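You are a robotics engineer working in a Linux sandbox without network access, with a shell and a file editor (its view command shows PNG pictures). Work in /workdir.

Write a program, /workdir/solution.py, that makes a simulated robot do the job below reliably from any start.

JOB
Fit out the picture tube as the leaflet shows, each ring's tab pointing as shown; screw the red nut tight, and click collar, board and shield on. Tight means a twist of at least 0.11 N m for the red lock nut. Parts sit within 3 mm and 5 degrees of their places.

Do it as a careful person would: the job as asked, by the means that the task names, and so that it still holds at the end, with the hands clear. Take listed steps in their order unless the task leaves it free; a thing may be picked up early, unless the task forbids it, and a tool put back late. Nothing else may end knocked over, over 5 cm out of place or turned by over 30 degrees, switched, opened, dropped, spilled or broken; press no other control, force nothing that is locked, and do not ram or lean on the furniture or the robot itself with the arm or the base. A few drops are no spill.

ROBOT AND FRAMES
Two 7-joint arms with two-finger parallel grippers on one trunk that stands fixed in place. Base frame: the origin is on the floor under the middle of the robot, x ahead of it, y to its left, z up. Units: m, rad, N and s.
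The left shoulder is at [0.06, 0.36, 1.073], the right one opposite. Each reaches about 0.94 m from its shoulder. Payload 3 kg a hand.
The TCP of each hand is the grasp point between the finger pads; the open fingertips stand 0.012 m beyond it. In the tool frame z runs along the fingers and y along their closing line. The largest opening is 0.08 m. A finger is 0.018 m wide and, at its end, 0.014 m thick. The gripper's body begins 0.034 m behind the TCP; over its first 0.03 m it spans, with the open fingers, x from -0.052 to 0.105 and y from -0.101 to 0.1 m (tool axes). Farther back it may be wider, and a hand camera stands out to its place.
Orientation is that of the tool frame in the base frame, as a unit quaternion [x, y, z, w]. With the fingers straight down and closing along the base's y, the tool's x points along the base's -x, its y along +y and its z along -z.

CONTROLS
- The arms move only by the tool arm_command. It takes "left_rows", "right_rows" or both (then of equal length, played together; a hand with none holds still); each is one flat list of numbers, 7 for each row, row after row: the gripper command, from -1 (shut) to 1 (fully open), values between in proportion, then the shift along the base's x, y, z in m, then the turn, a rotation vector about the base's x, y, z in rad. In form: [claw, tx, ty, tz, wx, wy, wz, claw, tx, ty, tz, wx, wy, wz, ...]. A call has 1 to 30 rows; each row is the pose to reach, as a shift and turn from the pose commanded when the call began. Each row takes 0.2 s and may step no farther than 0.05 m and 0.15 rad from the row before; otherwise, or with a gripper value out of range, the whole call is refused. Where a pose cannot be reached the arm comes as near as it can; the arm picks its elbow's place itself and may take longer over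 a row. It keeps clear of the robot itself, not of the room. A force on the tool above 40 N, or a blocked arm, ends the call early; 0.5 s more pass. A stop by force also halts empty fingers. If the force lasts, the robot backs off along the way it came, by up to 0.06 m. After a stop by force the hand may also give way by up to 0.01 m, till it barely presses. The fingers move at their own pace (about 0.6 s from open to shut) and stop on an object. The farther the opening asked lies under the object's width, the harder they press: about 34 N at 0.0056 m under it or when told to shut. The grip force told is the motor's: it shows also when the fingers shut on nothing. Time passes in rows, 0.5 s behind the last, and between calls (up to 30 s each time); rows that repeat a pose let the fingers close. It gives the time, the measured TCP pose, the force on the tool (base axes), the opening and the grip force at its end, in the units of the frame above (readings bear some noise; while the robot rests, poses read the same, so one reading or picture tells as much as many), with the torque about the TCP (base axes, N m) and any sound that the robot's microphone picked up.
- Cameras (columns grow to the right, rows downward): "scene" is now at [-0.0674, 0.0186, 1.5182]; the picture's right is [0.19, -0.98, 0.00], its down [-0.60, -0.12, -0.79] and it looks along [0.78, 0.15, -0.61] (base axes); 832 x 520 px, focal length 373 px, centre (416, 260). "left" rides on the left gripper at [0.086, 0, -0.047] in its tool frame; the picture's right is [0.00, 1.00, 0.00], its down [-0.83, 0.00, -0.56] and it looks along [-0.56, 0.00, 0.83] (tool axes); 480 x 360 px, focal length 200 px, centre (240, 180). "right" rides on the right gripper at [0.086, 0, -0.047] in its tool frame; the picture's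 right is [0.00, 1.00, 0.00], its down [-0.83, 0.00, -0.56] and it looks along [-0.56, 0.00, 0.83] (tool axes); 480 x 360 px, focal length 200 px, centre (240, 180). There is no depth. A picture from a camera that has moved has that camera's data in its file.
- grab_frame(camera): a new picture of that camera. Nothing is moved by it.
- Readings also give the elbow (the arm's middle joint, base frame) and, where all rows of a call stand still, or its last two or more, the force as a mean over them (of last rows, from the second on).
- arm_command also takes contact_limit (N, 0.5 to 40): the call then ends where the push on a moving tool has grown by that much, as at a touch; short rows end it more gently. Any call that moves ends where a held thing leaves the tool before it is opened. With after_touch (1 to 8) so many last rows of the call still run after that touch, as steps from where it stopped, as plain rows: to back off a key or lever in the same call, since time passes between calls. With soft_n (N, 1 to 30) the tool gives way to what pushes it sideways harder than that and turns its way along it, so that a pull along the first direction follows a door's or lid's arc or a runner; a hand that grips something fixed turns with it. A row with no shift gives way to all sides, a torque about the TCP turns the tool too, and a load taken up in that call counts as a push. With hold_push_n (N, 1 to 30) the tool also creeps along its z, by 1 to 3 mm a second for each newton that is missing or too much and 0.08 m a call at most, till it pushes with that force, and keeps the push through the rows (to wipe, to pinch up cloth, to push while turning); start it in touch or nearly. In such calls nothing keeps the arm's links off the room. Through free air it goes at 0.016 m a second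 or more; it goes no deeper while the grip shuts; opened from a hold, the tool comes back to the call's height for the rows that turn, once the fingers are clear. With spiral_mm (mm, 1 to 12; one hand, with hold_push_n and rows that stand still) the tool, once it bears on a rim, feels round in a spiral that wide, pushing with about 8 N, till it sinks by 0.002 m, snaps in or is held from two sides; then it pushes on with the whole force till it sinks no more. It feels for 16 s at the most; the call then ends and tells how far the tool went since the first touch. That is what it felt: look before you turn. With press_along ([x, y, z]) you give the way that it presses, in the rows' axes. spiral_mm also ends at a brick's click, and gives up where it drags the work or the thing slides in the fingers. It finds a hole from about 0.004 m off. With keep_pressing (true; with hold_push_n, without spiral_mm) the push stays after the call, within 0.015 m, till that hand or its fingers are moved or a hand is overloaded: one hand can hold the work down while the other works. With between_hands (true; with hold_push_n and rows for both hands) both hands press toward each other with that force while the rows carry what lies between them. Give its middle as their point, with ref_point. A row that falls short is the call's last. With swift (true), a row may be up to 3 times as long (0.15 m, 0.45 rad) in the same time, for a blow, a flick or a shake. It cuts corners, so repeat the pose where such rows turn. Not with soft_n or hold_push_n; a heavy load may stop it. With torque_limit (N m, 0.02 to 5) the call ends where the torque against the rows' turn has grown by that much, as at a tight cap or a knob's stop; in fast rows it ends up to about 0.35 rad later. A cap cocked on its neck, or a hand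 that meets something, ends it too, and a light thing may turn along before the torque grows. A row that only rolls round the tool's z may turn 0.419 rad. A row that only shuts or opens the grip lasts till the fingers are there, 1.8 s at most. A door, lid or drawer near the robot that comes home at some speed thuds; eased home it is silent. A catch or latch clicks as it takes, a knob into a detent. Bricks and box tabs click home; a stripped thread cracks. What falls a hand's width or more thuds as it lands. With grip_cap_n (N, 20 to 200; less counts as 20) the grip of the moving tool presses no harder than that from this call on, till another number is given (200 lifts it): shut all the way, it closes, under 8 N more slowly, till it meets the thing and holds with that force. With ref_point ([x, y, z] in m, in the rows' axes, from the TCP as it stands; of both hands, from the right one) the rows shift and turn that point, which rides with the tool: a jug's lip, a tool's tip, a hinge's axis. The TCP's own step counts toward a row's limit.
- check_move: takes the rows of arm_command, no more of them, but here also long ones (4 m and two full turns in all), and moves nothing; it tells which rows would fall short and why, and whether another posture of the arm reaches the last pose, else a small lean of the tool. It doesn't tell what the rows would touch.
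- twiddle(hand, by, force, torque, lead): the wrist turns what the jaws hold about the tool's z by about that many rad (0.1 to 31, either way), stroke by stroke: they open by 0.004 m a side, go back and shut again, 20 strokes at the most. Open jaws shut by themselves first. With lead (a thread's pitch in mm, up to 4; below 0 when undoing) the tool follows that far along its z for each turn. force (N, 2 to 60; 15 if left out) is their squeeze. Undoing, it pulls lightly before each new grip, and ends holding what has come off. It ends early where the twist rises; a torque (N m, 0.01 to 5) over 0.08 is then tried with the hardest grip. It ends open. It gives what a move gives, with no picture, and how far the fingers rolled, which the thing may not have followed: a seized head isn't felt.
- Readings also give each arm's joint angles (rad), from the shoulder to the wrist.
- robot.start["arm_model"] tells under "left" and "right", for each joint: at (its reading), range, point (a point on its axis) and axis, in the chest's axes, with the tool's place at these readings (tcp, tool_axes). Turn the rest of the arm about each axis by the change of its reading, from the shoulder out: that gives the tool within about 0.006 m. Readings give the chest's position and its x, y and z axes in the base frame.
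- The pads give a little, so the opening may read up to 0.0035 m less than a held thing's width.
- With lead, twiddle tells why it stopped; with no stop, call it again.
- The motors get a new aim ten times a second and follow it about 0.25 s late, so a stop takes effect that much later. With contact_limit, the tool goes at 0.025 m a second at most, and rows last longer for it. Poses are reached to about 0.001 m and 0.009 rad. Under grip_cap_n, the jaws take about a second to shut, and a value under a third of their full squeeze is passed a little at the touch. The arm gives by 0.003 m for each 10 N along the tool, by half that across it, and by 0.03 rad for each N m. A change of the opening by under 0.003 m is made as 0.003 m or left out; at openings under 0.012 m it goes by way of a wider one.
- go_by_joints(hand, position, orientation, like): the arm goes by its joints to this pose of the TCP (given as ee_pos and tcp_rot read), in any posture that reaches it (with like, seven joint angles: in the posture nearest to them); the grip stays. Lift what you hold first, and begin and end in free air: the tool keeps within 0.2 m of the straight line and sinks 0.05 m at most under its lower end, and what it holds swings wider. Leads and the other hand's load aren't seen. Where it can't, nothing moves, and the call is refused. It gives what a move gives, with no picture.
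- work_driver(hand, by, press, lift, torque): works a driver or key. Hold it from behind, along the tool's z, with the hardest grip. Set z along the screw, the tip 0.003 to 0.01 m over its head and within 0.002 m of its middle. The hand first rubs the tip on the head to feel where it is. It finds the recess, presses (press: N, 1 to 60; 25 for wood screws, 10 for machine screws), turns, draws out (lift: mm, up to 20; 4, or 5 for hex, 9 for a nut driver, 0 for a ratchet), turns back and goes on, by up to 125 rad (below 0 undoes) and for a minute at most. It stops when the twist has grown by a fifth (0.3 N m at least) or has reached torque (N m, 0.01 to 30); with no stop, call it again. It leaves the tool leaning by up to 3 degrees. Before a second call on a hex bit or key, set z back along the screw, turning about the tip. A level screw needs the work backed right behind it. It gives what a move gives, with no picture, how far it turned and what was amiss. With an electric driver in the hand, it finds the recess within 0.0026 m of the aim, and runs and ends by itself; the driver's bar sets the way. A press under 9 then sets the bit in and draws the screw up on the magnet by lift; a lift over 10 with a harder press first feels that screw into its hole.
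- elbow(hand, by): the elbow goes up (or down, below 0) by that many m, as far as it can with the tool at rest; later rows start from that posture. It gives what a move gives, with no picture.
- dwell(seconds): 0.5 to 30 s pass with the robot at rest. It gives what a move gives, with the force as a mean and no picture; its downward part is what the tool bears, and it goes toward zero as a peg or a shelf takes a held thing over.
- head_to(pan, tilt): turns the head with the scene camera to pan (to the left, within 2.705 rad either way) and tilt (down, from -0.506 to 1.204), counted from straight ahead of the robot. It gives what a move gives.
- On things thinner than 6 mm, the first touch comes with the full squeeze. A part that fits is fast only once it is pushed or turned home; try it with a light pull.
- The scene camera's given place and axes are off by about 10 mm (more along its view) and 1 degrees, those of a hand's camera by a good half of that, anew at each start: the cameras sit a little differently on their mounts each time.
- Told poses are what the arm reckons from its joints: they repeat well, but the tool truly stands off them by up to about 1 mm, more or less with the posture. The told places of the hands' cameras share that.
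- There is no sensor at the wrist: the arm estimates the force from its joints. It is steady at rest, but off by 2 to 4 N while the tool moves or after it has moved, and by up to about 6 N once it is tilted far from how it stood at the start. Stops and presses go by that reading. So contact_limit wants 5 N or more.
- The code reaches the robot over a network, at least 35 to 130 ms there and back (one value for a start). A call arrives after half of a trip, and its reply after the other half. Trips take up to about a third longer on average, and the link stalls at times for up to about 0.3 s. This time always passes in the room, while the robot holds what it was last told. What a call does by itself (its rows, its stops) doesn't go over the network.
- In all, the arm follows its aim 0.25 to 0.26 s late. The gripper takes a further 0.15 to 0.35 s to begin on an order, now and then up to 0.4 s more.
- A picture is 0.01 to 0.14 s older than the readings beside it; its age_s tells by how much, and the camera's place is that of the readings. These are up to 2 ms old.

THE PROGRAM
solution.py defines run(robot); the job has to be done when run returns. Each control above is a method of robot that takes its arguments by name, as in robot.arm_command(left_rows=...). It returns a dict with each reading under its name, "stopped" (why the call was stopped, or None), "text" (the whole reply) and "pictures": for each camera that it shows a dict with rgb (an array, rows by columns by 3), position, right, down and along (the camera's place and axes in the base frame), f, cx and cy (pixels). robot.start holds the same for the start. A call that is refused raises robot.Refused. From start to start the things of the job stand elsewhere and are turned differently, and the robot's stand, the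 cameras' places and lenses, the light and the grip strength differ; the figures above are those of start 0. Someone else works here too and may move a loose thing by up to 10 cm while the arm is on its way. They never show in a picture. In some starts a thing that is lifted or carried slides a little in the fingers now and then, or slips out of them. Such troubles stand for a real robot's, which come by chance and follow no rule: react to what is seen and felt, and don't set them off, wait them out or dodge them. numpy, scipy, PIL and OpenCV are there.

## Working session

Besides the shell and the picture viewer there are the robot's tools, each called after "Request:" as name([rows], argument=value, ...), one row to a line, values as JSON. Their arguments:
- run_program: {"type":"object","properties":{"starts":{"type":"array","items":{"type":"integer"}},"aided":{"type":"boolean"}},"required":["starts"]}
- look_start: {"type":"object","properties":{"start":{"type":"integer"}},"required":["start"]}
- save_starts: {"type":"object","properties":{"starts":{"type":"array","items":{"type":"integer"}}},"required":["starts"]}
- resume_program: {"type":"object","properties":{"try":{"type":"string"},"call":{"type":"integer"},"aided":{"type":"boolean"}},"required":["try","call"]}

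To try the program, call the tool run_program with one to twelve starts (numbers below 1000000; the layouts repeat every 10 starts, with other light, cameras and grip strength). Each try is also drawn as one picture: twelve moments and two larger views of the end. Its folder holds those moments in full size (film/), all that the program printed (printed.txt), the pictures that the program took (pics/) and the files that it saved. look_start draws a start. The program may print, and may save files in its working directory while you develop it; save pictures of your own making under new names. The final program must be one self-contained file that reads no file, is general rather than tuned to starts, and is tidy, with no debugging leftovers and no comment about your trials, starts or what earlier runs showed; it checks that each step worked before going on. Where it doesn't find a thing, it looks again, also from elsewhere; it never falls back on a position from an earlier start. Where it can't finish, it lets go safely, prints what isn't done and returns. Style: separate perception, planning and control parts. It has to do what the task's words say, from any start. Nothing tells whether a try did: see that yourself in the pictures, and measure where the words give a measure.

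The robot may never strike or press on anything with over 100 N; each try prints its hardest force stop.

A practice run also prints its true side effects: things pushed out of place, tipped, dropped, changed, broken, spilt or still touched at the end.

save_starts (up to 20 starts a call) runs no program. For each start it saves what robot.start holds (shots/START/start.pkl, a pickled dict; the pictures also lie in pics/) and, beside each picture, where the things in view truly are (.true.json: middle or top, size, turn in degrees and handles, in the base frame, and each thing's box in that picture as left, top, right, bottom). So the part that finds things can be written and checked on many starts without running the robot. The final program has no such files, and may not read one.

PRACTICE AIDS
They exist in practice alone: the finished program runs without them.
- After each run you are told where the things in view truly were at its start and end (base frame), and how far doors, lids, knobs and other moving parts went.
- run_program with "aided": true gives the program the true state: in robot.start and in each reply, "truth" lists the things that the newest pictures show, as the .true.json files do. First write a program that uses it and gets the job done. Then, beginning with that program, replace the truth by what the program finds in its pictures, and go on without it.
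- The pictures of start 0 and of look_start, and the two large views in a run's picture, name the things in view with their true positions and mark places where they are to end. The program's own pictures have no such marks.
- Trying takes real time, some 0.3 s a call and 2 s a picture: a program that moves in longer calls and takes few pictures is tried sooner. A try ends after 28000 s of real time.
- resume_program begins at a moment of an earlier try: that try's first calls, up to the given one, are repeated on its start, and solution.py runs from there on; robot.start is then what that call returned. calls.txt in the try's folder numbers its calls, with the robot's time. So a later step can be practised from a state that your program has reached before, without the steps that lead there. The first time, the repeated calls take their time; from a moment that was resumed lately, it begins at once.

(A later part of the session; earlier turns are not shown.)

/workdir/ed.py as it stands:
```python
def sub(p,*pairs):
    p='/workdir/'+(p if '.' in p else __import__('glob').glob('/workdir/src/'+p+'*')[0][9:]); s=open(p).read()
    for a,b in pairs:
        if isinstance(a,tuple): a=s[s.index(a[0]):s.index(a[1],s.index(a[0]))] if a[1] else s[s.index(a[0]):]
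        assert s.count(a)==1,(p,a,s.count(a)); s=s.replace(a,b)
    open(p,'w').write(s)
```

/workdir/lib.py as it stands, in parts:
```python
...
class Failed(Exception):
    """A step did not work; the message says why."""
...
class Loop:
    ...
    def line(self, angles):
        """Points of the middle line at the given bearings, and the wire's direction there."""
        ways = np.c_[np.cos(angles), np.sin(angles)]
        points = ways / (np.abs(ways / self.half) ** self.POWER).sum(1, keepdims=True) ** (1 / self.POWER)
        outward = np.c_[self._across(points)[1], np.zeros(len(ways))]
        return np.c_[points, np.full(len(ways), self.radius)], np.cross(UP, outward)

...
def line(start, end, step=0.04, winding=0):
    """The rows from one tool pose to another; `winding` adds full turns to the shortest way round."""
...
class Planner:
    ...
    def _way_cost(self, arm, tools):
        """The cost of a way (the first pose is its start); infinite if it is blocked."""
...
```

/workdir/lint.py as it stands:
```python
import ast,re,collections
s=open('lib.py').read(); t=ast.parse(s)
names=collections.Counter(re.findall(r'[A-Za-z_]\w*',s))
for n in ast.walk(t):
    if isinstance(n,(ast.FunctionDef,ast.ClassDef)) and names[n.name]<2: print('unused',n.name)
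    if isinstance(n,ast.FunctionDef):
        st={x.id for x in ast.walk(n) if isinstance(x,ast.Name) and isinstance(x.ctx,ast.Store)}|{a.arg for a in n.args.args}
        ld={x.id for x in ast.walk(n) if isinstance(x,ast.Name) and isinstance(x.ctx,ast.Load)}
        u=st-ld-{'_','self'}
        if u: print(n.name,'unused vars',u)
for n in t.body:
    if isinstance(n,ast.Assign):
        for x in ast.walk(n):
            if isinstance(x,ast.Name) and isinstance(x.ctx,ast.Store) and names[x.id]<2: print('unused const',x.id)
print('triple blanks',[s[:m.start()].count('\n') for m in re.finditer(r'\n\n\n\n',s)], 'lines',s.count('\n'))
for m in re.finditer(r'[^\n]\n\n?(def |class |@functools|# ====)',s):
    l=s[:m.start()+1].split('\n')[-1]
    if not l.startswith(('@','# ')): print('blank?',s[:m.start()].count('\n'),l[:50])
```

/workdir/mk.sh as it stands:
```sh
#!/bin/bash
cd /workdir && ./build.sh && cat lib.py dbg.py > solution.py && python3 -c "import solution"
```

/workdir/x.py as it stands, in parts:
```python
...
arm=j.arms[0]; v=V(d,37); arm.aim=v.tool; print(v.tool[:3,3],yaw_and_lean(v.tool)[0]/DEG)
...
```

```bash
cd /workdir && ps aux | grep t_sim | head; cat src/70_job.py
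```

```text
agent    29398  0.0  0.0   4320  2644 ?        S    11:46   0:00 grep t_sim
# ======================================================================================
# The job
# ======================================================================================

# Rounds of first views: the hand's turn outward, its lean, and how far ahead it goes.
FIRST_GLANCES = (((35, 25, 0.0), (0, 15, 0.06), (-35, 0, 0.03)),
                 ((-25, 25, 0.0), (15, 30, 0.04), (40, 0, 0.04)),
                 ((20, 10, -0.04), (0, 25, -0.02), (-20, 10, -0.04)))
# Where the cameras look in a survey: a point of the table (before its back edge, left of its
# middle), the turn of the view from the arm's direction, and its pitch from straight down.
STATIONS = {"right": ((0.36, -0.46, -40, 9), (0.26, -0.40, 10, 34), (0.40, -0.30, 40, 5), (0.29, -0.18, -10, 24)),
            "left": ((0.22, -0.02, 10, 24), (0.38, 0.02, -40, 5), (0.20, 0.21, -10, 34), (0.37, 0.26, 45, 9))}
NUT_TORQUE = 0.22  # N m: twice what counts as tight, too little to drag the rings round


class Job:
    """Fits the parts one by one, and looks before and after each step."""

    def __init__(self, robot):
        self.link = Link(robot)
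        self.arms = [Arm(self.link, hand) for hand in HANDS]
        self.calibration = Calibration()
        self.scene = self.planner = None

    # Getting about and looking

    def look(self, arm):
        view = arm.view()
        self.calibration.correct(view)
        return view

    def untwist(self, arm):
        joints = self.planner.untwisted(arm)
        if joints is not None:
            with contextlib.suppress(Failed):
                arm.take_posture(joints)

    def pass_to(self, arm, tool):
        """Takes an arm to a tool pose; an empty one goes in stages, between which its elbow is brought back up."""
        way = self.planner.way(arm, tool)
        if arm.load is not None:
            arm.travel(way)
            return
        self.untwist(arm)
        for stage in np.array_split(np.array(way), len(way) // 15 + 1):
            arm.travel(stage)
            self.untwist(arm)

    def go(self, arm, tool):
        """Takes an arm to a tool pose, with the other one out of the way."""
        for other in self.arms:
            if other is not arm:
                self.park(other)
        self.pass_to(arm, tool)

    def park(self, arm):
        """Swings an arm back to its own side, and then draws it in."""
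        if not arm.parked:
            rest = self.planner.rest_pose(arm)
            self.pass_to(arm, shifted(rest, (0.13, 0, 0)))
            arm.move(rest)
            arm.parked = True

    def look_at(self, arm, point, distance, turn, pitch):
        """A view of a point, in a list that is empty if the arm cannot get one."""
        tool = self.planner.viewpoint(arm, point, distance, arm.chain.bearing(point) + turn * DEG, pitch * DEG)
        if tool is None:
            return []
        try:
            self.go(arm, tool)
        except Failed:
            return []
        return [self.look(arm)]

    def nearest_arm(self, point):
        return min(self.arms, key=lambda arm: norm(point - arm.chain.shoulder))

    def tour(self, turn=0):
        """Views of the whole table."""
        table, views = self.scene.table, []
        for arm in self.arms[::-1]:
            for before, left, bearing, pitch in STATIONS[arm.hand]:
                point = apply(table.frame, np.array([table.half[0] - before, left, 0]))
                views += self.look_at(arm, point, 0.39, bearing + turn, pitch)
        return views

    def get_bearings(self):
        """Turns the hands about where they are till the cameras have shown the table; returns it."""
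        calibration, starts = self.calibration, []
        for arm in self.arms:
            calibration.add(arm.view(self.link.robot.start["pictures"][arm.hand]))
            outward = (arm.aim[:3, 3] - arm.chain.shoulder) * [1, 1, 0]
            starts.append(arm.aim[:3, 3] + 0.015 * UP - max(norm(outward) - 0.52, 0) * unit(outward))
        for glances in FIRST_GLANCES:
            for arm, start, side in zip(self.arms, starts, (1, -1)):
                for turn, lean, ahead in glances:
                    with contextlib.suppress(Failed):
                        arm.move(tool_pose(start + (ahead, 0, 0), side * turn * DEG, (0, lean * DEG)))
                        calibration.add(arm.view())
            table = calibration.solve() and find_table(calibration.views, calibration.points)
            if table:
                return table
        raise Failed("the table does not show in the pictures")

    def survey(self):
        """Finds how the cameras sit, the table, and all that is on it."""
        calibration = self.calibration
        self.scene = Scene(self.get_bearings())
        self.planner = Planner(self.scene, self.arms)
        for turn in (0, 25, -25):
            for view in self.tour(turn):
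                calibration.add(view)
            calibration.solve()
            self.scene.table = find_table(calibration.views, calibration.points) or self.scene.table
            find_things(self.scene, self.scene.things, calibration.views, self.scene.table)
            if not any(thing.lost for thing in self.scene.things):
                break
        if self.scene.tube.lost:
            raise Failed("the tube was not found")
        bodies = self.scene.others()
        leaflet = find_leaflet(calibration.views, calibration.points, self.scene.table, bodies)
        self.scene.fixtures = [leaflet] if leaflet else []
        self.scene.clutter = Clutter(calibration.views, self.scene.table, bodies + self.scene.fixtures)

    def find(self, thing):
        """Looks for a lost thing: on the tube and round its last place first, then all over the table.

        At times the first two are passed over, lest something there be taken for it again and again.
        Returns whether it has turned up in its seat.
        """
        scene, near_neck = self.scene, False
        thing.searches += 1
        if thing.frame is not None:
            place = thing.frame[:3, 3]
            arm, area = self.nearest_arm(place), scene.table.around(place, 0.16)
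            near_neck = thing.seat is not None and norm((place - scene.tube.frame[:3, 3])[:2]) < 0.05
            if near_neck and not thing.misses and self.inspect(arm, thing):
                return True
            if thing.lost and thing.searches % 3:
                middle = apply(area.frame, UP * thing.kind.height / 2)  # the hand stays over it, wherever it is
                review(scene, [view for turn, pitch in ((-35, 15), (35, 25))
                               for view in self.look_at(arm, middle, 0.3, turn, pitch)], area)
        for turn in (0, 30, -30):
            if thing.lost:
                review(scene, self.tour(turn), scene.table)
        if thing.lost and thing.seat is not None and self.inspect(self.nearest_arm(scene.tube.frame[:3, 3]), thing):
            return True
        if thing.lost:
            raise Missing(f"the {thing.kind.name} was not found")
        return False

    def gauge_tube(self):
        """Measures the tube closely from three sides."""
        top = apply(self.scene.tube.frame, 0.17 * UP)
        for _ in range(2):
            if self.scene.tube.lost:
                self.find(self.scene.tube)
            views = [view for turn in (60, 0, -60) for view in self.look_at(self.nearest_arm(top), top, 0.19, turn, 34)]
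            track_tube(self.scene, views, 3 * MM)
            if not self.scene.tube.lost:
                self.scene.table.frame[2, 3] = self.scene.tube.frame[2, 3]
                return
        raise Failed("the tube does not show where it stood")

    # Taking and setting down

    def hover(self, arm, part, target, opening):
        """Goes to just over the tool pose `target`, and measures the part from two sides on the way."""
        arm.opening, views = opening, []
        for tool in self.planner.glances(arm, target, opening):
            self.go(arm, tool)
            views.append(self.look(arm))
        confirm(self.scene, part, views)

    def approach(self, part, plan_for):
        """Hovers over a part till the pictures bear out the plan that `plan_for` makes; returns that plan."""
        plan, target = None, None
        for _ in range(6):
            if part.lost:
                self.find(part)
            if plan is None or not self.planner.still_good(part, plan):
                plan = plan_for(part)
            if plan is None:
                return None
            wanted = plan.start(self.planner.resting(part))
            if target is not None and close(wanted, target, 12 * MM, 20 * DEG) and not plan.arm.parked:
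                return plan
            target = wanted
            self.hover(plan.arm, part, target, plan.opening)
            if part.lost:
                plan = target = None
        raise Failed(f"the {part.kind.name} does not show clearly enough to be taken")

    def take(self, part, plan):
        """Grips a part from the hover over it, and lifts it."""
        arm, grasp, scene = plan.arm, plan.grasp, self.scene
        frame = self.planner.resting(part)
        target = plan.start(frame)
        tips = apply(target, fingertips(arm.opening))
        room = (tips[:, 2] - scene.floor(tips)).min()
        arm.move(raised(target, 0.025))
        arm.settle(arm.aim)
        by_touch = room < 2.5 * MM
        part.misses.append(grasp)
        touched = arm.sink(target[2, 3], (room + 4 * MM) * by_touch)
        if touched and arm.height > target[2, 3] + 2.5 * MM:
            raise Failed(f"the fingers met something on the way to the {part.kind.name}")
        if touched and by_touch:
            frame = raised(frame, arm.height + room - target[2, 3])
            arm.move(raised(arm.aim, max(room, 0.5 * MM)))
        arm.set_fingers(0)
        if not -5 * MM < arm.gap - grasp.width < 2.5 * MM:
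            part.lost = True
            arm.set_fingers(grasp.opening)
            raise Failed(f"the fingers did not close on the {part.kind.name}")
        arm.load, arm.taken_at, part.views = part, arm.aim, []
        arm.grip = squared(inverse(arm.tool) @ frame, grasp, part.kind)
        arm.move(raised(arm.aim, 0.012), 0.006)
        arm.move(raised(arm.aim, 0.035), 0.02)
        part.misses = []
        self.check_grip(arm, self.look(arm))

    def check_grip(self, arm, view):
        grip = held_pose(self.scene, arm.load, arm.grip, view)
        if grip is not None:
            arm.grip = grip
        arm.load.frame = arm.tool @ arm.grip

    def let_go(self, arm):
        """Opens the fingers a little and lifts the hand off the part."""
        part = arm.load
        part.frame = arm.tool @ arm.grip
        arm.set_fingers(min(arm.gap + 12 * MM, 80 * MM))
        self.back_off(arm)

    def back_off(self, arm):
        arm.move(raised(arm.aim, 0.045), 0.015)

    def set_down(self, arm, goal):
        """Puts the held part down at a free spot."""
        part = arm.load
        self.go(arm, raised(goal, 0.03) @ inverse(arm.grip))
        self.check_grip(arm, self.look(arm))
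        arm.move(raised(goal, 0.018) @ inverse(arm.grip))
        arm.sink(arm.aim[2, 3] - 0.018, 0.01)
        arm.move(raised(arm.aim, 0.3 * MM))
        self.let_go(arm)
        part.frame = placed_at(part.frame, np.r_[part.frame[:2, 3], goal[2, 3]])

    def drag(self, part, plan):
        """Slides a part under the shut fingertips, from the hover over it."""
        arm, start = plan.arm, plan.start(self.planner.resting(part))
        arm.move(raised(start, 0.02))
        arm.set_fingers(0)
        if arm.sink(start[2, 3], 8 * MM) and arm.height < start[2, 3] + 6 * MM:
            site = apply(arm.aim @ inverse(plan.press), np.zeros(3))
            shares = np.linspace(0, 1, np.clip(int(norm(plan.shift) / (5 * MM)), 8, 25) + 1)
            arm.press(8, [plan.tool(site, share) for share in (0, 0, *shares, 1, 1)])
            part.frame = shifted(part.frame, plan.shift)
        part.lost, part.views = True, []
        self.back_off(arm)

    def carry_off(self, part, plan):
        if isinstance(plan, Drag):
            self.drag(part, plan)
        else:
            self.take(part, plan)
            self.set_down(plan.arm, plan.goal)

    def clear(self, part):
        """Takes away what lies on a part."""
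        for _ in range(4):
            for other in self.scene.burdens(part)[:1]:
                plan = self.approach(other, lambda other: self.planner.shifting(other, part))
                if plan:
                    self.carry_off(other, plan)

    def bring_near(self, part):
        """Shifts a part till an arm can take it straight to its seat; returns that plan, with the arm over the part."""
        for _ in range(6):
            plan = self.approach(part, self.planner.next_move)
            if plan is None:
                break
            if plan.fits:
                return plan
            self.carry_off(part, plan)
        part.lost = True
        raise Failed(f"the {part.kind.name} is out of reach")

    def lay_ready(self, part):
        """Brings a part within reach ahead of its turn."""
        if part.lost or not self.planner.fitting(part):
            self.bring_near(part)

    # Fitting

    def line_up(self, arm, turn):
        """Holds the part over its seat, turned by the pose `turn`; returns the tool pose at which to let go."""
        part, planner = arm.load, self.planner
        goal = self.scene.seat_of(part) @ turn
        height = planner.hover_height(part.kind, goal)
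        self.go(arm, raised(goal, height) @ inverse(planner.carried(part, arm.grip)))
        view = self.look(arm)
        self.check_grip(arm, view)
        track_tube(self.scene, [view], 1 * MM)
        if self.scene.tube.lost:
            raise Failed("the tube does not show where it stood")
        goal, tool = self.scene.seat_of(part) @ turn, inverse(planner.carried(part, arm.grip))
        release = planner.release_pose(part.kind, goal, tool)
        if not planner.feasible(arm, release):
            raise Failed(f"the {part.kind.name} sits badly in the fingers")
        arm.settle(raised(goal, height - 5 * MM) @ tool)
        return release

    def put_on(self, arm, release):
        """Lowers the held part over the neck, and pushes if it is to click; returns whether it went on."""
        kind, level = arm.load.kind, release[2, 3]

        def stuck():
            arm.sink(level, 0 if kind in THIN else 4 * MM)
            return kind is not COIL and arm.height > level + (YOKE_PLAY if kind is YOKE else 5 * MM)
        if stuck():
            arm.press(15 if kind in CLICKING else 8, spiral_mm=4)
            if kind not in CLICKING:
                return not stuck()
        if kind not in CLICKING:
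            return True
        if not self.link.fast:
            arm.press(29)
        return self.link.fast or arm.height < level + 5 * MM

    def press_home(self, arm):
        """Lets go of a part that slides in the fingers instead of clicking, and pushes on its top."""
        part = arm.load
        part.frame = placed_at(arm.tool @ arm.grip, np.r_[(arm.tool @ arm.grip)[:2, 3], self.scene.seat_of(part)[2, 3]])
        yaw, lean = yaw_and_lean(arm.aim)
        top = part.frame[:3, 3] + UP * FLAT_TOPS.get(part.kind, part.kind.height)
        tool = shifted(press_pose(yaw, np.round(lean, 1)), top)
        arm.set_fingers(arm.gap + 12 * MM)
        arm.settle(raised(tool, 0.012))
        arm.set_fingers(PAST_NECK if part.kind is COLLAR else 0)
        arm.sink(tool[2, 3], 4 * MM)
        arm.press(30)
        self.back_off(arm)

    def bring(self, part):
        """Takes a part from where it lies to its seat; returns the arm that did it."""
        self.clear(part)
        plan = self.bring_near(part)
        turn = upright((0, 0, 0), yaw_of(inverse(self.scene.seat_of(part)) @ plan.goal))
        self.take(part, plan)
        for _ in range(3):
            if self.put_on(plan.arm, self.line_up(plan.arm, turn)):
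                if part.kind in CLICKING and not self.link.fast:
                    self.press_home(plan.arm)
                else:
                    self.let_go(plan.arm)
                return plan.arm
            self.back_off(plan.arm)
        raise Failed(f"the {part.kind.name} does not go on")

    def turn_tab(self, ring):
        """Sweeps the tab of a ring on the sleeve to its place, step by step; returns the arm that did it."""
        seat = self.scene.seat_of(ring)
        off = wrap(yaw_of(ring.frame) - yaw_of(seat))
        for left in np.linspace(off, 0, int(abs(off) / (22 * DEG)) + 2)[1:]:
            arm, tool = self.planner.pinch(ring, seat @ upright((0, 0, 0), left))
            arm.opening = PINCH_OPENING
            self.go(arm, raised(tool, 0.05))
            arm.settle(raised(tool, 0.03))
            blocked = arm.sink(tool[2, 3])
            if not blocked:
                arm.set_fingers(0)
                arm.set_fingers(20 * MM)
            self.back_off(arm)
            if blocked:
                break
        return arm

    def centre(self, coil):
        """Slides the coil to the middle of the tube's base; returns the arm that did it."""
        plan = self.planner.centring(coil)
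        plan.arm.opening = plan.opening
        self.go(plan.arm, raised(plan.start(coil.frame), 0.045))
        self.drag(coil, plan)
        return plan.arm

    def tighten(self, nut):
        """Screws the nut down the sleeve till it is tight; returns the arm that did it."""
        arm, tool = self.planner.wrench(nut)
        arm.opening = 52 * MM
        self.go(arm, raised(tool, 0.045))
        track_tube(self.scene, [self.look(arm)], 1 * MM)
        tool = placed_at(tool, np.r_[self.scene.tube.frame[:2, 3], tool[2, 3]])
        arm.settle(raised(tool, 0.035))
        if arm.sink(tool[2, 3]):
            raise Failed("the fingers did not get round the nut")
        if not any(arm.twist(14, NUT_TORQUE) for _ in range(3)):
            raise Failed("the nut does not get tight")
        self.back_off(arm)
        return arm

    def inspect(self, arm, part):
        """Looks where a part has ended up on the tube; returns whether that is its place.

        At first it has to be well within what is allowed; after some mending, just within will do.
        """
        scene, seat, views = self.scene, part.seat, [self.look(arm)]
        if part.kind.period == np.pi and part.frame is not None and part.frame[:3, 0] @ scene.seat_of(part)[:3, 0] < 0:
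            seat = seat @ upright((0, 0, 0), np.pi)
        limit = min(0.6 + 0.1 * part.inspections, 1.0)
        part.inspections += 1
        for turn in (-45, 45, None):
            goal = scene.tube.frame @ seat
            frame = fitted_pose(scene, part, goal, views)
            track_tube(scene, views, 1.5 * MM, [Body(part.kind, goal if frame is None else frame)])
            off = np.inf if frame is None or scene.tube.lost else misfit(part, frame, scene.tube.frame @ seat)
            if turn is None or off < 0.8 * limit:
                break
            views += self.look_at(arm, goal[:3, 3], 0.12 + 1.5 * part.kind.radius, turn, 40)
        part.lost = frame is None
        if frame is not None:
            part.frame, part.views = frame, views
        return off < limit

    def work_on(self, part):
        """Fits a part, or mends how it sits; returns the arm that is over it afterwards."""
        height = self.scene.height_on_neck(part)
        if part.kind is COIL and height < 5 * MM:
            return self.centre(part)
        if part.kind in RINGS and height < DOWN:
            return self.turn_tab(part)
        if part.kind is SPACER and height < DOWN:
            return self.nearest_arm(part.frame[:3, 3])
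        if part.kind is NUT:
            if height > 9 * MM and not self.link.fast:
                self.bring(part)
            return self.tighten(part)
        return self.bring(part)

    def attempt(self, part):
        """One try to get a part into its place."""
        if part.kind in CLICKING and self.link.fast:
            return
        if self.scene.tube.lost:
            self.gauge_tube()
        if part.lost and not self.link.fast and self.find(part) and part.kind not in (NUT, *CLICKING):
            return
        arm = self.work_on(part)
        if part.kind in CLICKING and not self.link.fast:
            part.lost = True
            raise Failed(f"the {part.kind.name} does not click")
        if part.kind not in CLICKING and not self.inspect(arm, part):
            raise Failed(f"the {part.kind.name} is not in its place")

    def recover(self):
        """Frees the hands after a step that failed; a part that is caught on the neck is left there."""
        for arm in self.arms:
            if not arm.parked:
                caught = arm.follow(line(arm.aim, raised(arm.aim, 0.04), 0.004), contact_limit=15)
                if caught and arm.load is not None:
                    arm.load.frame = arm.tool @ arm.grip
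                    if self.scene.height_on_neck(arm.load) < 0.03:
                        arm.load.lost = True
                        self.let_go(arm)
            if arm.load is not None:
                self.set_down(arm, self.planner.spot_for_load(arm))

    def persist(self, step, part, tries):
        """Tries a step till it works; returns the last trouble if it never does."""
        last = None
        for _ in range(tries):
            try:
                if last:
                    self.recover()
                return step(part)
            except TROUBLES as trouble:
                last = trouble
                if isinstance(trouble, Missing):
                    break
        with contextlib.suppress(*TROUBLES):
            self.recover()
        return last

    def run(self):
        self.survey()
        self.gauge_tube()
        board = next(part for part in self.scene.parts if part.kind is BOARD)
        for part in self.scene.parts:
            self.link.fast = False
            trouble = self.persist(self.attempt, part, 8)
            if trouble:
                raise trouble
            self.scene.mount(part)
            if part.kind in (COIL, YOKE):  # while the neck is bare, the hands get past it more easily
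                self.persist(self.lay_ready, board, 2)

    def withdraw(self):
        """Lets go of anything that is still held, once it is borne, and takes the hands away."""
        for arm in self.arms:
            with contextlib.suppress(*TROUBLES):
                if arm.load is not None:
                    arm.sink(self.scene.table.level)
                    self.let_go(arm)
                if self.planner:
                    self.park(arm)


def run(robot):
    job = Job(robot)
    try:
        job.run()
    except TROUBLES as trouble:
        left = [part.kind for part in job.scene.loose] if job.scene else [kind for kind, _ in LEAFLET]
        print(f"Stopped: {trouble}. Not fitted: {', '.join(kind.name for kind in left)}.")
    job.withdraw()
```

```bash
cd /workdir && cat src/60_control.py src/52_grasps.py
```

```text
# ======================================================================================
# Control
# ======================================================================================

class Link:
    """The line to the robot; it keeps the latest readings, and whether a part has clicked or come tight (`fast`)."""

    def __init__(self, robot):
        self.robot, self.readings, self.fast = robot, robot.start, False

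    def call(self, control, **arguments):
        try:
            reply = getattr(self.robot, control)(**arguments)
        except self.robot.Refused as refusal:
            raise Failed(f"{control} was refused: {refusal}") from refusal
        if "left_ee_pos" in reply:
            self.readings = reply
        self.fast |= "heard: snap" in reply["text"] or "rose to the torque" in reply["text"]
        return reply


class Arm:
    """One arm with its hand and camera.

    `aim` is the pose that it was last told, `opening` the finger gap that it was last told,
    `load` the part that it holds, `grip` that part's pose in the tool frame, and `taken_at`
    the tool pose at which it took it.
    """

    GIVE = 0.62 * MM  # how far the aim lies beyond the tool for each newton of a push

    def __init__(self, link, hand):
        self.link, self.hand = link, hand
        start = link.readings
        chest = pose(start["chest position"], Rotation.from_matrix(np.transpose(start["chest axes"])).as_rotvec())
        self.chain = Chain(start["arm_model"][hand], chest)
        self.aim, self.opening = self.tool, self.gap
        self.mount = inverse(self.tool) @ camera_pose(start["pictures"][hand])
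        self.load, self.grip, self.taken_at, self.parked = None, None, None, False

    def _read(self, name):
        return np.array(self.link.readings[f"{self.hand}_{name}"], float)

    @property
    def tool(self):
        return pose(self._read("ee_pos"), Rotation.from_quat(self._read("tcp_rot")).as_rotvec())

    @property
    def height(self):
        return self.tool[2, 3]

    @property
    def joints(self):
        return self._read("joint angles")

    @property
    def gap(self):
        return float(self._read("finger_gap"))

    @property
    def force(self):
        return self._read("contact_force")

    def view(self, picture=None):
        if picture is None:
            picture = self.link.call("grab_frame", camera=self.hand)["pictures"][self.hand]
        return View(picture, self.hand, camera_pose(picture) @ inverse(self.mount), self.gap)

    def _send(self, steps, **options):
        """Plays rows, given as steps from the aim, and keeps the aim true to the arm."""
        claw = float(np.clip(self.opening / 0.04 - 1, -1, 1))
        rows = [float(number) for step in steps for number in (claw, *step)]
        reply = self.link.call("arm_command", **{f"{self.hand}_rows": rows}, **options)
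        self.aim, self.parked = nudged(self.aim, steps[-1]), False
        off = step_between(self.aim, self.tool)
        if reply["stopped"] or norm(off[:3]) > 2 * MM:
            self.aim = nudged(self.aim, np.r_[off[:3], off[3:] * (1 if norm(off[3:]) > 0.02 else 0.2)])
        else:
            self.aim = nudged(self.aim, 0.15 * off)
        if self.load is not None and self.opening == 0 and ("thing left" in reply["text"] or self.gap < 3 * MM):
            self.load.frame, self.load.lost = self.tool @ self.grip, True
            name, self.load = self.load.kind.name, None
            raise Failed(f"the {name} slipped out of the fingers")
        return reply

    def follow(self, tools, **options):
        """Goes through tool poses; returns the reason if it was stopped on the way."""
        tools = list(tools)
        while tools:
            steps, last = [], self.aim
            while tools and len(steps) < 30 and (not steps or norm(steps[-1][3:]) < 2.6):
                step = step_between(last, tools[0])
                excess = max(norm(step[:3]) / 0.048, norm(step[3:]) / 0.146)
                last = nudged(last, step / np.ceil(excess)) if excess > 1 else tools.pop(0)
                steps.append(step_between(self.aim, last))
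            reply = self._send(steps, **options)
            off = step_between(last, self.tool)
            if reply["stopped"] or norm(off[:3]) > 0.012 or norm(off[3:]) > 0.08:
                return reply["stopped"] or "it fell short"
        return None

    def travel(self, tools):
        """Goes through tool poses in free air and comes to rest."""
        trouble = self.follow([*tools, tools[-1]])
        if trouble:
            raise Failed(f"the {self.hand} arm did not get through ({trouble})")

    def take_posture(self, joints):
        """Brings the arm into another posture with the tool where it is."""
        reply = self.link.call("go_by_joints", hand=self.hand, position=self.aim[:3, 3].tolist(),
                               orientation=Rotation.from_matrix(self.aim[:3, :3]).as_quat().tolist(),
                               like=joints.tolist())
        if reply["stopped"]:
            self.aim = self.tool

    def move(self, tool, step=0.04):
        self.travel(line(self.aim, tool, step))

    def settle(self, tool):
        """Goes to a pose close by, as exactly as it can."""
        self.move(tool)
        for _ in range(2):
            off = step_between(self.tool, tool)
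            if norm(off[:2]) < 0.3 * MM and norm(off[3:]) < 0.5 * DEG:
                break
            self._send([0.7 * off] * 2)

    def sink(self, level, beyond=0.0):
        """Lowers the tool gently to a level or `beyond` it; returns whether a touch stopped it.

        After a touch well over that level it goes on for as long as it gets deeper.
        """
        for _ in range(4):
            before = self.height
            goal = raised(self.aim, min(level - beyond - self.aim[2, 3], 0))
            if self.follow(line(self.aim, goal, 3 * MM), contact_limit=6) is None:
                return False
            if self.height < level + 2.5 * MM or self.height > before - 2 * MM:
                break
        return True

    def set_fingers(self, opening):
        self.opening = opening
        self._send([np.zeros(6)] * 2)
        if opening > 0:
            self.load = None

    def press(self, force, tools=None, **options):
        """Pushes straight down for two seconds or while going through poses, then eases off."""
        steps = [step_between(self.aim, tool) for tool in tools] if tools else [np.zeros(6)] * 10
        if not self._send(steps, hold_push_n=force, press_along=[0, 0, -1], **options)["stopped"]:
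            self._send([np.r_[UP * self.GIVE * self.force[2] * share, 0, 0, 0] for share in (0.5, 0.9, 0.9)])

    def twist(self, angle, torque):
        """Screws on what lies between the jaws; returns whether the torque was met."""
        reply = self.link.call("twiddle", hand=self.hand, by=angle, force=15, torque=torque, lead=1.0)
        self.aim, self.opening = self.tool, self.gap
        return "rose to the torque" in reply["text"]


class Grasp:
    """A way to hold a part; `tool` is the tool's pose in the part's frame.

    The pads meet the part at `site`, `depth` beyond the tool point and `aside` of their middle
    (all in mm).  The camera lies opposite to the bearing `yaw`, and the hand leans by `lean`
    about the closing line.
    """

    PLAY = 14 * MM  # how much wider than the part the fingers open

    def __init__(self, site, yaw, lean, depth, width, cost=0.0, aside=0.0):
        self.site, self.yaw, self.lean, self.width = np.array(site) * MM, yaw * DEG, lean * DEG, width * MM
        self.tool = tool_pose(self.site, self.yaw, (0, self.lean)) @ pose((-aside * MM, 0, -depth * MM))
        self.opening = min(self.width + self.PLAY, 80 * MM)
        self.cost = cost + (lean / 25) ** 2

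    def start(self, frame):
        """The tool pose for the part at the pose `frame`."""
        return frame @ self.tool

    def cost_for(self, part):
        """The cost, which grows each time that this grasp has missed the part, or one along the same line."""
        alike = [other for other in part.misses
                 if abs(wrap(self.yaw - other.yaw, np.pi)) < 25 * DEG and norm(self.site - other.site) < 15 * MM]
        return self.cost + 1.25 * (len(alike) + alike.count(self))


class WallGrasp(Grasp):
    """A hold on a ring's wall or tab, with the closing line level even if the ring leans."""

    PLAY = 9 * MM

    def start(self, frame):
        tool, site = frame @ self.tool, apply(frame, self.site)
        roll = pose(turn=np.arcsin(tool[2, 1]) * unit(np.cross(UP, tool[:3, 1])))
        return shifted(roll @ shifted(tool, -site), site)

    def cost_for(self, part):
        """A hold on the low side of a leaning ring would lever it against what it leans on."""
        return super().cost_for(part) + 400 * max(-part.frame[2, :2] @ self.site[:2], 0)


def round_grasps(kind, height, depths, width, leans, step=15):
    """Grasps from all sides but that of a tab; the first of the depths is the best."""
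    yaws = [yaw for yaw in range(0, 360, step) if kind not in RINGS or abs(wrap(yaw, 180)) <= 45]
    return [Grasp((0, 0, height), yaw, lean, depth, width, 0.5 * rank)
            for yaw in yaws for lean in leans for rank, depth in enumerate(depths)]


def rescue_grasps(kind):
    """Grasps for a ring that has fallen where it is hemmed in: by the pads' corners, by its wall or by its tab."""
    radius, bore, middle = kind.shape[0].radii[0] / MM, kind.shape[0].bore / MM, kind.height / MM / 2
    grasps = []
    for yaw, lean in itertools.product(range(0, 360, 10), (-32, -25, -18, -10, 10, 18, 25, 32)):
        if kind not in RINGS or abs(wrap(yaw, 180)) <= 50:
            depth = FINGERTIP / MM - (middle - 0.4 - 3.5 * np.sin(abs(lean) * DEG)) / np.cos(lean * DEG)
            grasps.append(Grasp((0, 0, middle), yaw, lean, depth, 2 * radius, 2.0, -5.5 * np.sign(lean)))
    if kind is not COLLAR:
        wall = radius - np.sqrt(bore ** 2 - 9 ** 2)  # the finger in the bore bears with its two corners
        holds = [((radius - wall / 2) * heading(bearing * DEG), bearing + 90, wall)
                 for bearing in range(0, 360, 15) if kind not in RINGS or abs(wrap(bearing, 360)) > 40]
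        holds += [(np.array([31.5, 0, 0]), 0, 9.5)] * (kind in RINGS)
        grasps += [WallGrasp(site + middle * UP, yaw + flip, lean, 12.7 - middle - deeper, width, 1.5 - deeper / 3)
                   for site, yaw, width in holds for flip in (0, 180)
                   for lean in (0, -10, 10, -20, 20) for deeper in (1.5, 0)]
    return grasps


def flat_grasps(height, depths, sizes, offsets, leans, lean_cost=0):
    """Grasps across either side of a rectangle, at its middle or off it."""
    grasps = []
    for yaw, offset in itertools.product((0, 90, 180, 270), offsets):
        length, width = np.roll(sizes, yaw // 90)
        site = apply(upright(UP * height, yaw * DEG), np.array([offset, 0, 0]))
        cost = abs(offset) / 15 + 0.3 * (length < width)
        grasps += [Grasp(site, yaw, lean, depth, width, cost + 0.5 * rank + lean_cost * bool(lean))
                   for lean in leans for rank, depth in enumerate(depths)]
    return grasps


def coil_grasps():
    """Grasps across the wire, off the middle of a side so that the palm passes the neck."""
    sides = ((0, (30, 36), 0), (180, (30, 36), 0), (90, (25,), 1.5), (270, (25,), 1.5))
    bearings, costs = np.transpose([(side + sign * offset, cost) for side, offsets, cost in sides
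                                    for offset in offsets for sign in (-1, 1)])
    return [Grasp(point / MM, np.arctan2(way[1], way[0]) / DEG + flip, 0, 7.8, 10, cost)
            for point, way, cost in zip(*COIL.shape[0].line(bearings * DEG), costs) for flip in (0, 180)]


@functools.lru_cache(maxsize=None)
def grasps_for(kind, fitting):
    """The grasps with which a kind of part can be fitted, or else those that can shift it."""
    steep = (0, -15, 15, -25, 25, -35, 35, -42, 42, -49, 49)
    slight = (0, -10, 10, -18, 18, -25, 25, -32, 32)
    if kind is COIL:
        return coil_grasps()
    if kind is YOKE and fitting:
        grasps = round_grasps(kind, 70, (7, 10.5), 28.6, (0, -10, 10))
        return [grasp for grasp in grasps if abs(wrap(grasp.yaw - np.pi)) < 50 * DEG]
    if kind is YOKE:
        return (round_grasps(kind, 66, (4,), 28.6, steep[:5])
                + round_grasps(kind, 66, (4,), 28.6, (*steep[5:], -56, -63), step=5))
    if kind is BOARD and fitting:
        return flat_grasps(13.75, (3, 6, 8.5), (66, 56), (0,), (0, -18, 18), 3)
    if kind is BOARD:
        return flat_grasps(13.75, (3, 6, 8.5), (66, 56), (0, -12, 12, -20, 20), steep)
    if kind is SHIELD:
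        return flat_grasps(9, (7, 9), (27.6, 37.6), (0,), (0, -18, 18) if fitting else slight, 3 * fitting)
    if kind is COLLAR and fitting:  # the fingertips have to stay clear of the nut
        return [grasp for lean in slight[:5]
                for grasp in round_grasps(kind, 4.5, (10.3 + abs(lean) / 14,), 31.4, (lean,))]
    height, depths = {COLLAR: (4.5, (9, 10.5)), NUT: (4.5, (7, 9))}.get(kind, (2.1, (9.4, 10.6)))
    grasps = round_grasps(kind, height, depths, 2 * kind.shape[0].radii[0] / MM, slight)
    return grasps if fitting else grasps + rescue_grasps(kind)


PINCH_OPENING = 40 * MM


def fingertips(gap):
    """The corners of the fingertips in the tool frame."""
    return np.array([(x, side * (gap / 2 + y), FINGERTIP)
                     for x in (-9 * MM, 9 * MM) for y in (0, 14 * MM) for side in (-1, 1)])


def squared(grip, grasp, kind):
    """A part's pose in the tool frame as the shut fingers leave it: centred, and flat against the pads."""
    wanted = inverse(grasp.tool)
    site = apply(grip, grasp.site)
    if kind not in RINGS or isinstance(grasp, WallGrasp):
        grip = wanted
    return shifted(grip, site * [1, 0, 1] - apply(grip, grasp.site))


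class Transfer:
    """A plan to take a part with an arm and a grasp, and to bring it to the pose `goal` (its seat if it `fits`)."""

    def __init__(self, arm, grasp, goal, fits, cost):
        self.arm, self.grasp, self.goal, self.fits, self.cost = arm, grasp, goal, fits, cost
        self.opening = grasp.opening

    def start(self, frame):
        return self.grasp.start(frame)


def press_pose(yaw, lean):
    """The pose of the shut hand with the lowest part of its fingertips at the origin."""
    tool = tool_pose((0, 0, 0), yaw, lean)
    return tool @ pose((*np.sign(tool[2, :2].round(6)) * (8 * MM, 12 * MM), -FINGERTIP))


PRESSES = np.array([press_pose(yaw * DEG, np.array([side, lean]) * DEG) for yaw in range(0, 360, 10)
                    for lean in (-56, -42, -28, -14, 0, 14, 28, 35, 42, 49, 56, 63) for side in range(-40, 41, 8)])


class Drag:
    """A plan to slide a part under the shut fingertips, which press on `site` (in its frame) and `turn` on the way."""

    fits, opening = False, 14 * MM

    def __init__(self, arm, site, press, shift, turn, cost):
        self.arm, self.site, self.press, self.shift, self.turn, self.cost = arm, site, press, shift, turn, cost

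    def start(self, frame):
        return self.tool(apply(frame, self.site), 0)

    def tool(self, point, share):
        """The tool pose after a share of the way from `point`."""
        return upright(point + share * self.shift, share * self.turn) @ self.press
```

```bash
cd /workdir && cat > /tmp/e1.py <<'EOF'
from ed import sub
sub('54',("""        if best is None:
            raise Failed(f"the {arm.hand} arm has no free way")
        return best
""","""        best = best or line(start, goal, winding=winding)
        if np.isinf(min(best_cost, self._way_cost(arm, [start, *best]))):
            raise Failed(f"the {arm.hand} arm has no free way")
        return best
"""))
EOF
python3 - < /tmp/e1.py && ./mk.sh && python3 lint.py; cat x.py | head -40; OMP_NUM_THREADS=1 timeout 300 python3 x.py | tail; cat sim_tube.txt
```

```text
edges unused vars {'eye'}
triple blanks [] lines 2684
from off import *
d=D(35,88); print(steps(d,'find_things'))
st,(ns,ar,_)=P(d,'find_things036'); j=job_at(d,st); sc=j.scene
vs=[V(d,n,st) for n in ns]; find_things(sc,sc.things,vs,Area(*ar)); b=sc.parts[10]; print(b.frame[:3,3],yaw_of(b.frame)/DEG)
pl=j.planner; plan=pl.next_move(b); print(plan,plan.cost,plan.fits,getattr(plan,"shift",None))
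arm=j.arms[0]; v=V(d,37); arm.aim=v.tool; print(v.tool[:3,3],yaw_and_lean(v.tool)[0]/DEG)
import t_sim
for a in j.arms: a.__class__=t_sim.SimArm; a.opening=plan.opening
j.arms[1].aim=pl.rest_pose(j.arms[1])
target=plan.start(pl.resting(b))
for t in pl.glances(arm,target,plan.opening):
    q,s=arm.chain.solve(t[None]); print(t[:3,3],yaw_and_lean(t)[0]/DEG,q,s,np.minimum(*pl.clearances(arm.chain.spheres(q,arm.gap),Chain.RADII)).min()*1000)
print(arm.chain.solve(arm.aim[None]))
rows=[arm.aim]+line(arm.aim,t); q,s=arm.chain.solve(np.array(rows)); print(q,s,np.minimum(*pl.clearances(arm.chain.spheres(q,arm.gap),Chain.RADII)).min(1)*1000)
try: print(len(pl.way(arm,t)))
except Failed as e: print(e)
print(pl._way_cost(arm,rows)); print(yaw_and_lean(t), yaw_and_lean(arm.aim))
stops=[arm.aim,*pl._detour(arm,arm.aim,0,0),*pl._detour(arm,t,0,0)[::-1],t]
for s in stops: print(s[:3,3]*1000,yaw_and_lean(s))
o=j.arms[1]; print(o.aim[:3,3],o.joints)
3
6.669601886890192
(np.float64(-0.174532925199433), array([ 0.28, -0.  ])) (np.float64(0.17104403828466122), array([0.28, 0.  ]))
[829.55 533.67 979.3 ] (np.float64(0.17104403828466122), array([0.28, 0.  ]))
[810.04 529.27 979.3 ] (np.float64(0.17104403828466122), array([0.28, 0.  ]))
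[810.04 529.27 979.3 ] (np.float64(0.1710440382846612), array([0.28, 0.  ]))
[828.97 533.72 934.85] (np.float64(-0.17453292519943303), array([ 0.28, -0.  ]))
[828.97 533.72 934.85] (np.float64(-0.174532925199433), array([ 0.28, -0.  ]))
[828.97 533.72 934.85] (np.float64(-0.174532925199433), array([ 0.28, -0.  ]))
[ 0.4  -0.36  1.19] [ 0.   -0.7   0.    2.4   0.    1.43  0.  ]
L0 s1 [-9. 48.] ok 28s yok:l>0.5 coi:l0.8 boa:drag boa:l>4.6 yok:l1.0 nut:r>1.0 boa:l0.3 shi:r>1.7 shi:l1.4
L1 s1 [-45. -17.] ok 13s coi:l0.9 yok:l0.9 boa:l0.3 shi:r>1.6 shi:l1.4
L2 s1 None ok 29s yok:l>0.6 coi:l1.4 boa:drag boa:l>5.8 yok:l0.9 nut:r>0.8 boa:l0.2 shi:l2.5
L3 s1 [42. 15.] ok 16s coi:l0.8 boa:drag yok:l>6.7 yok:l1.1 boa:l2.0 shi:r>4.4 shi:l6.5
```

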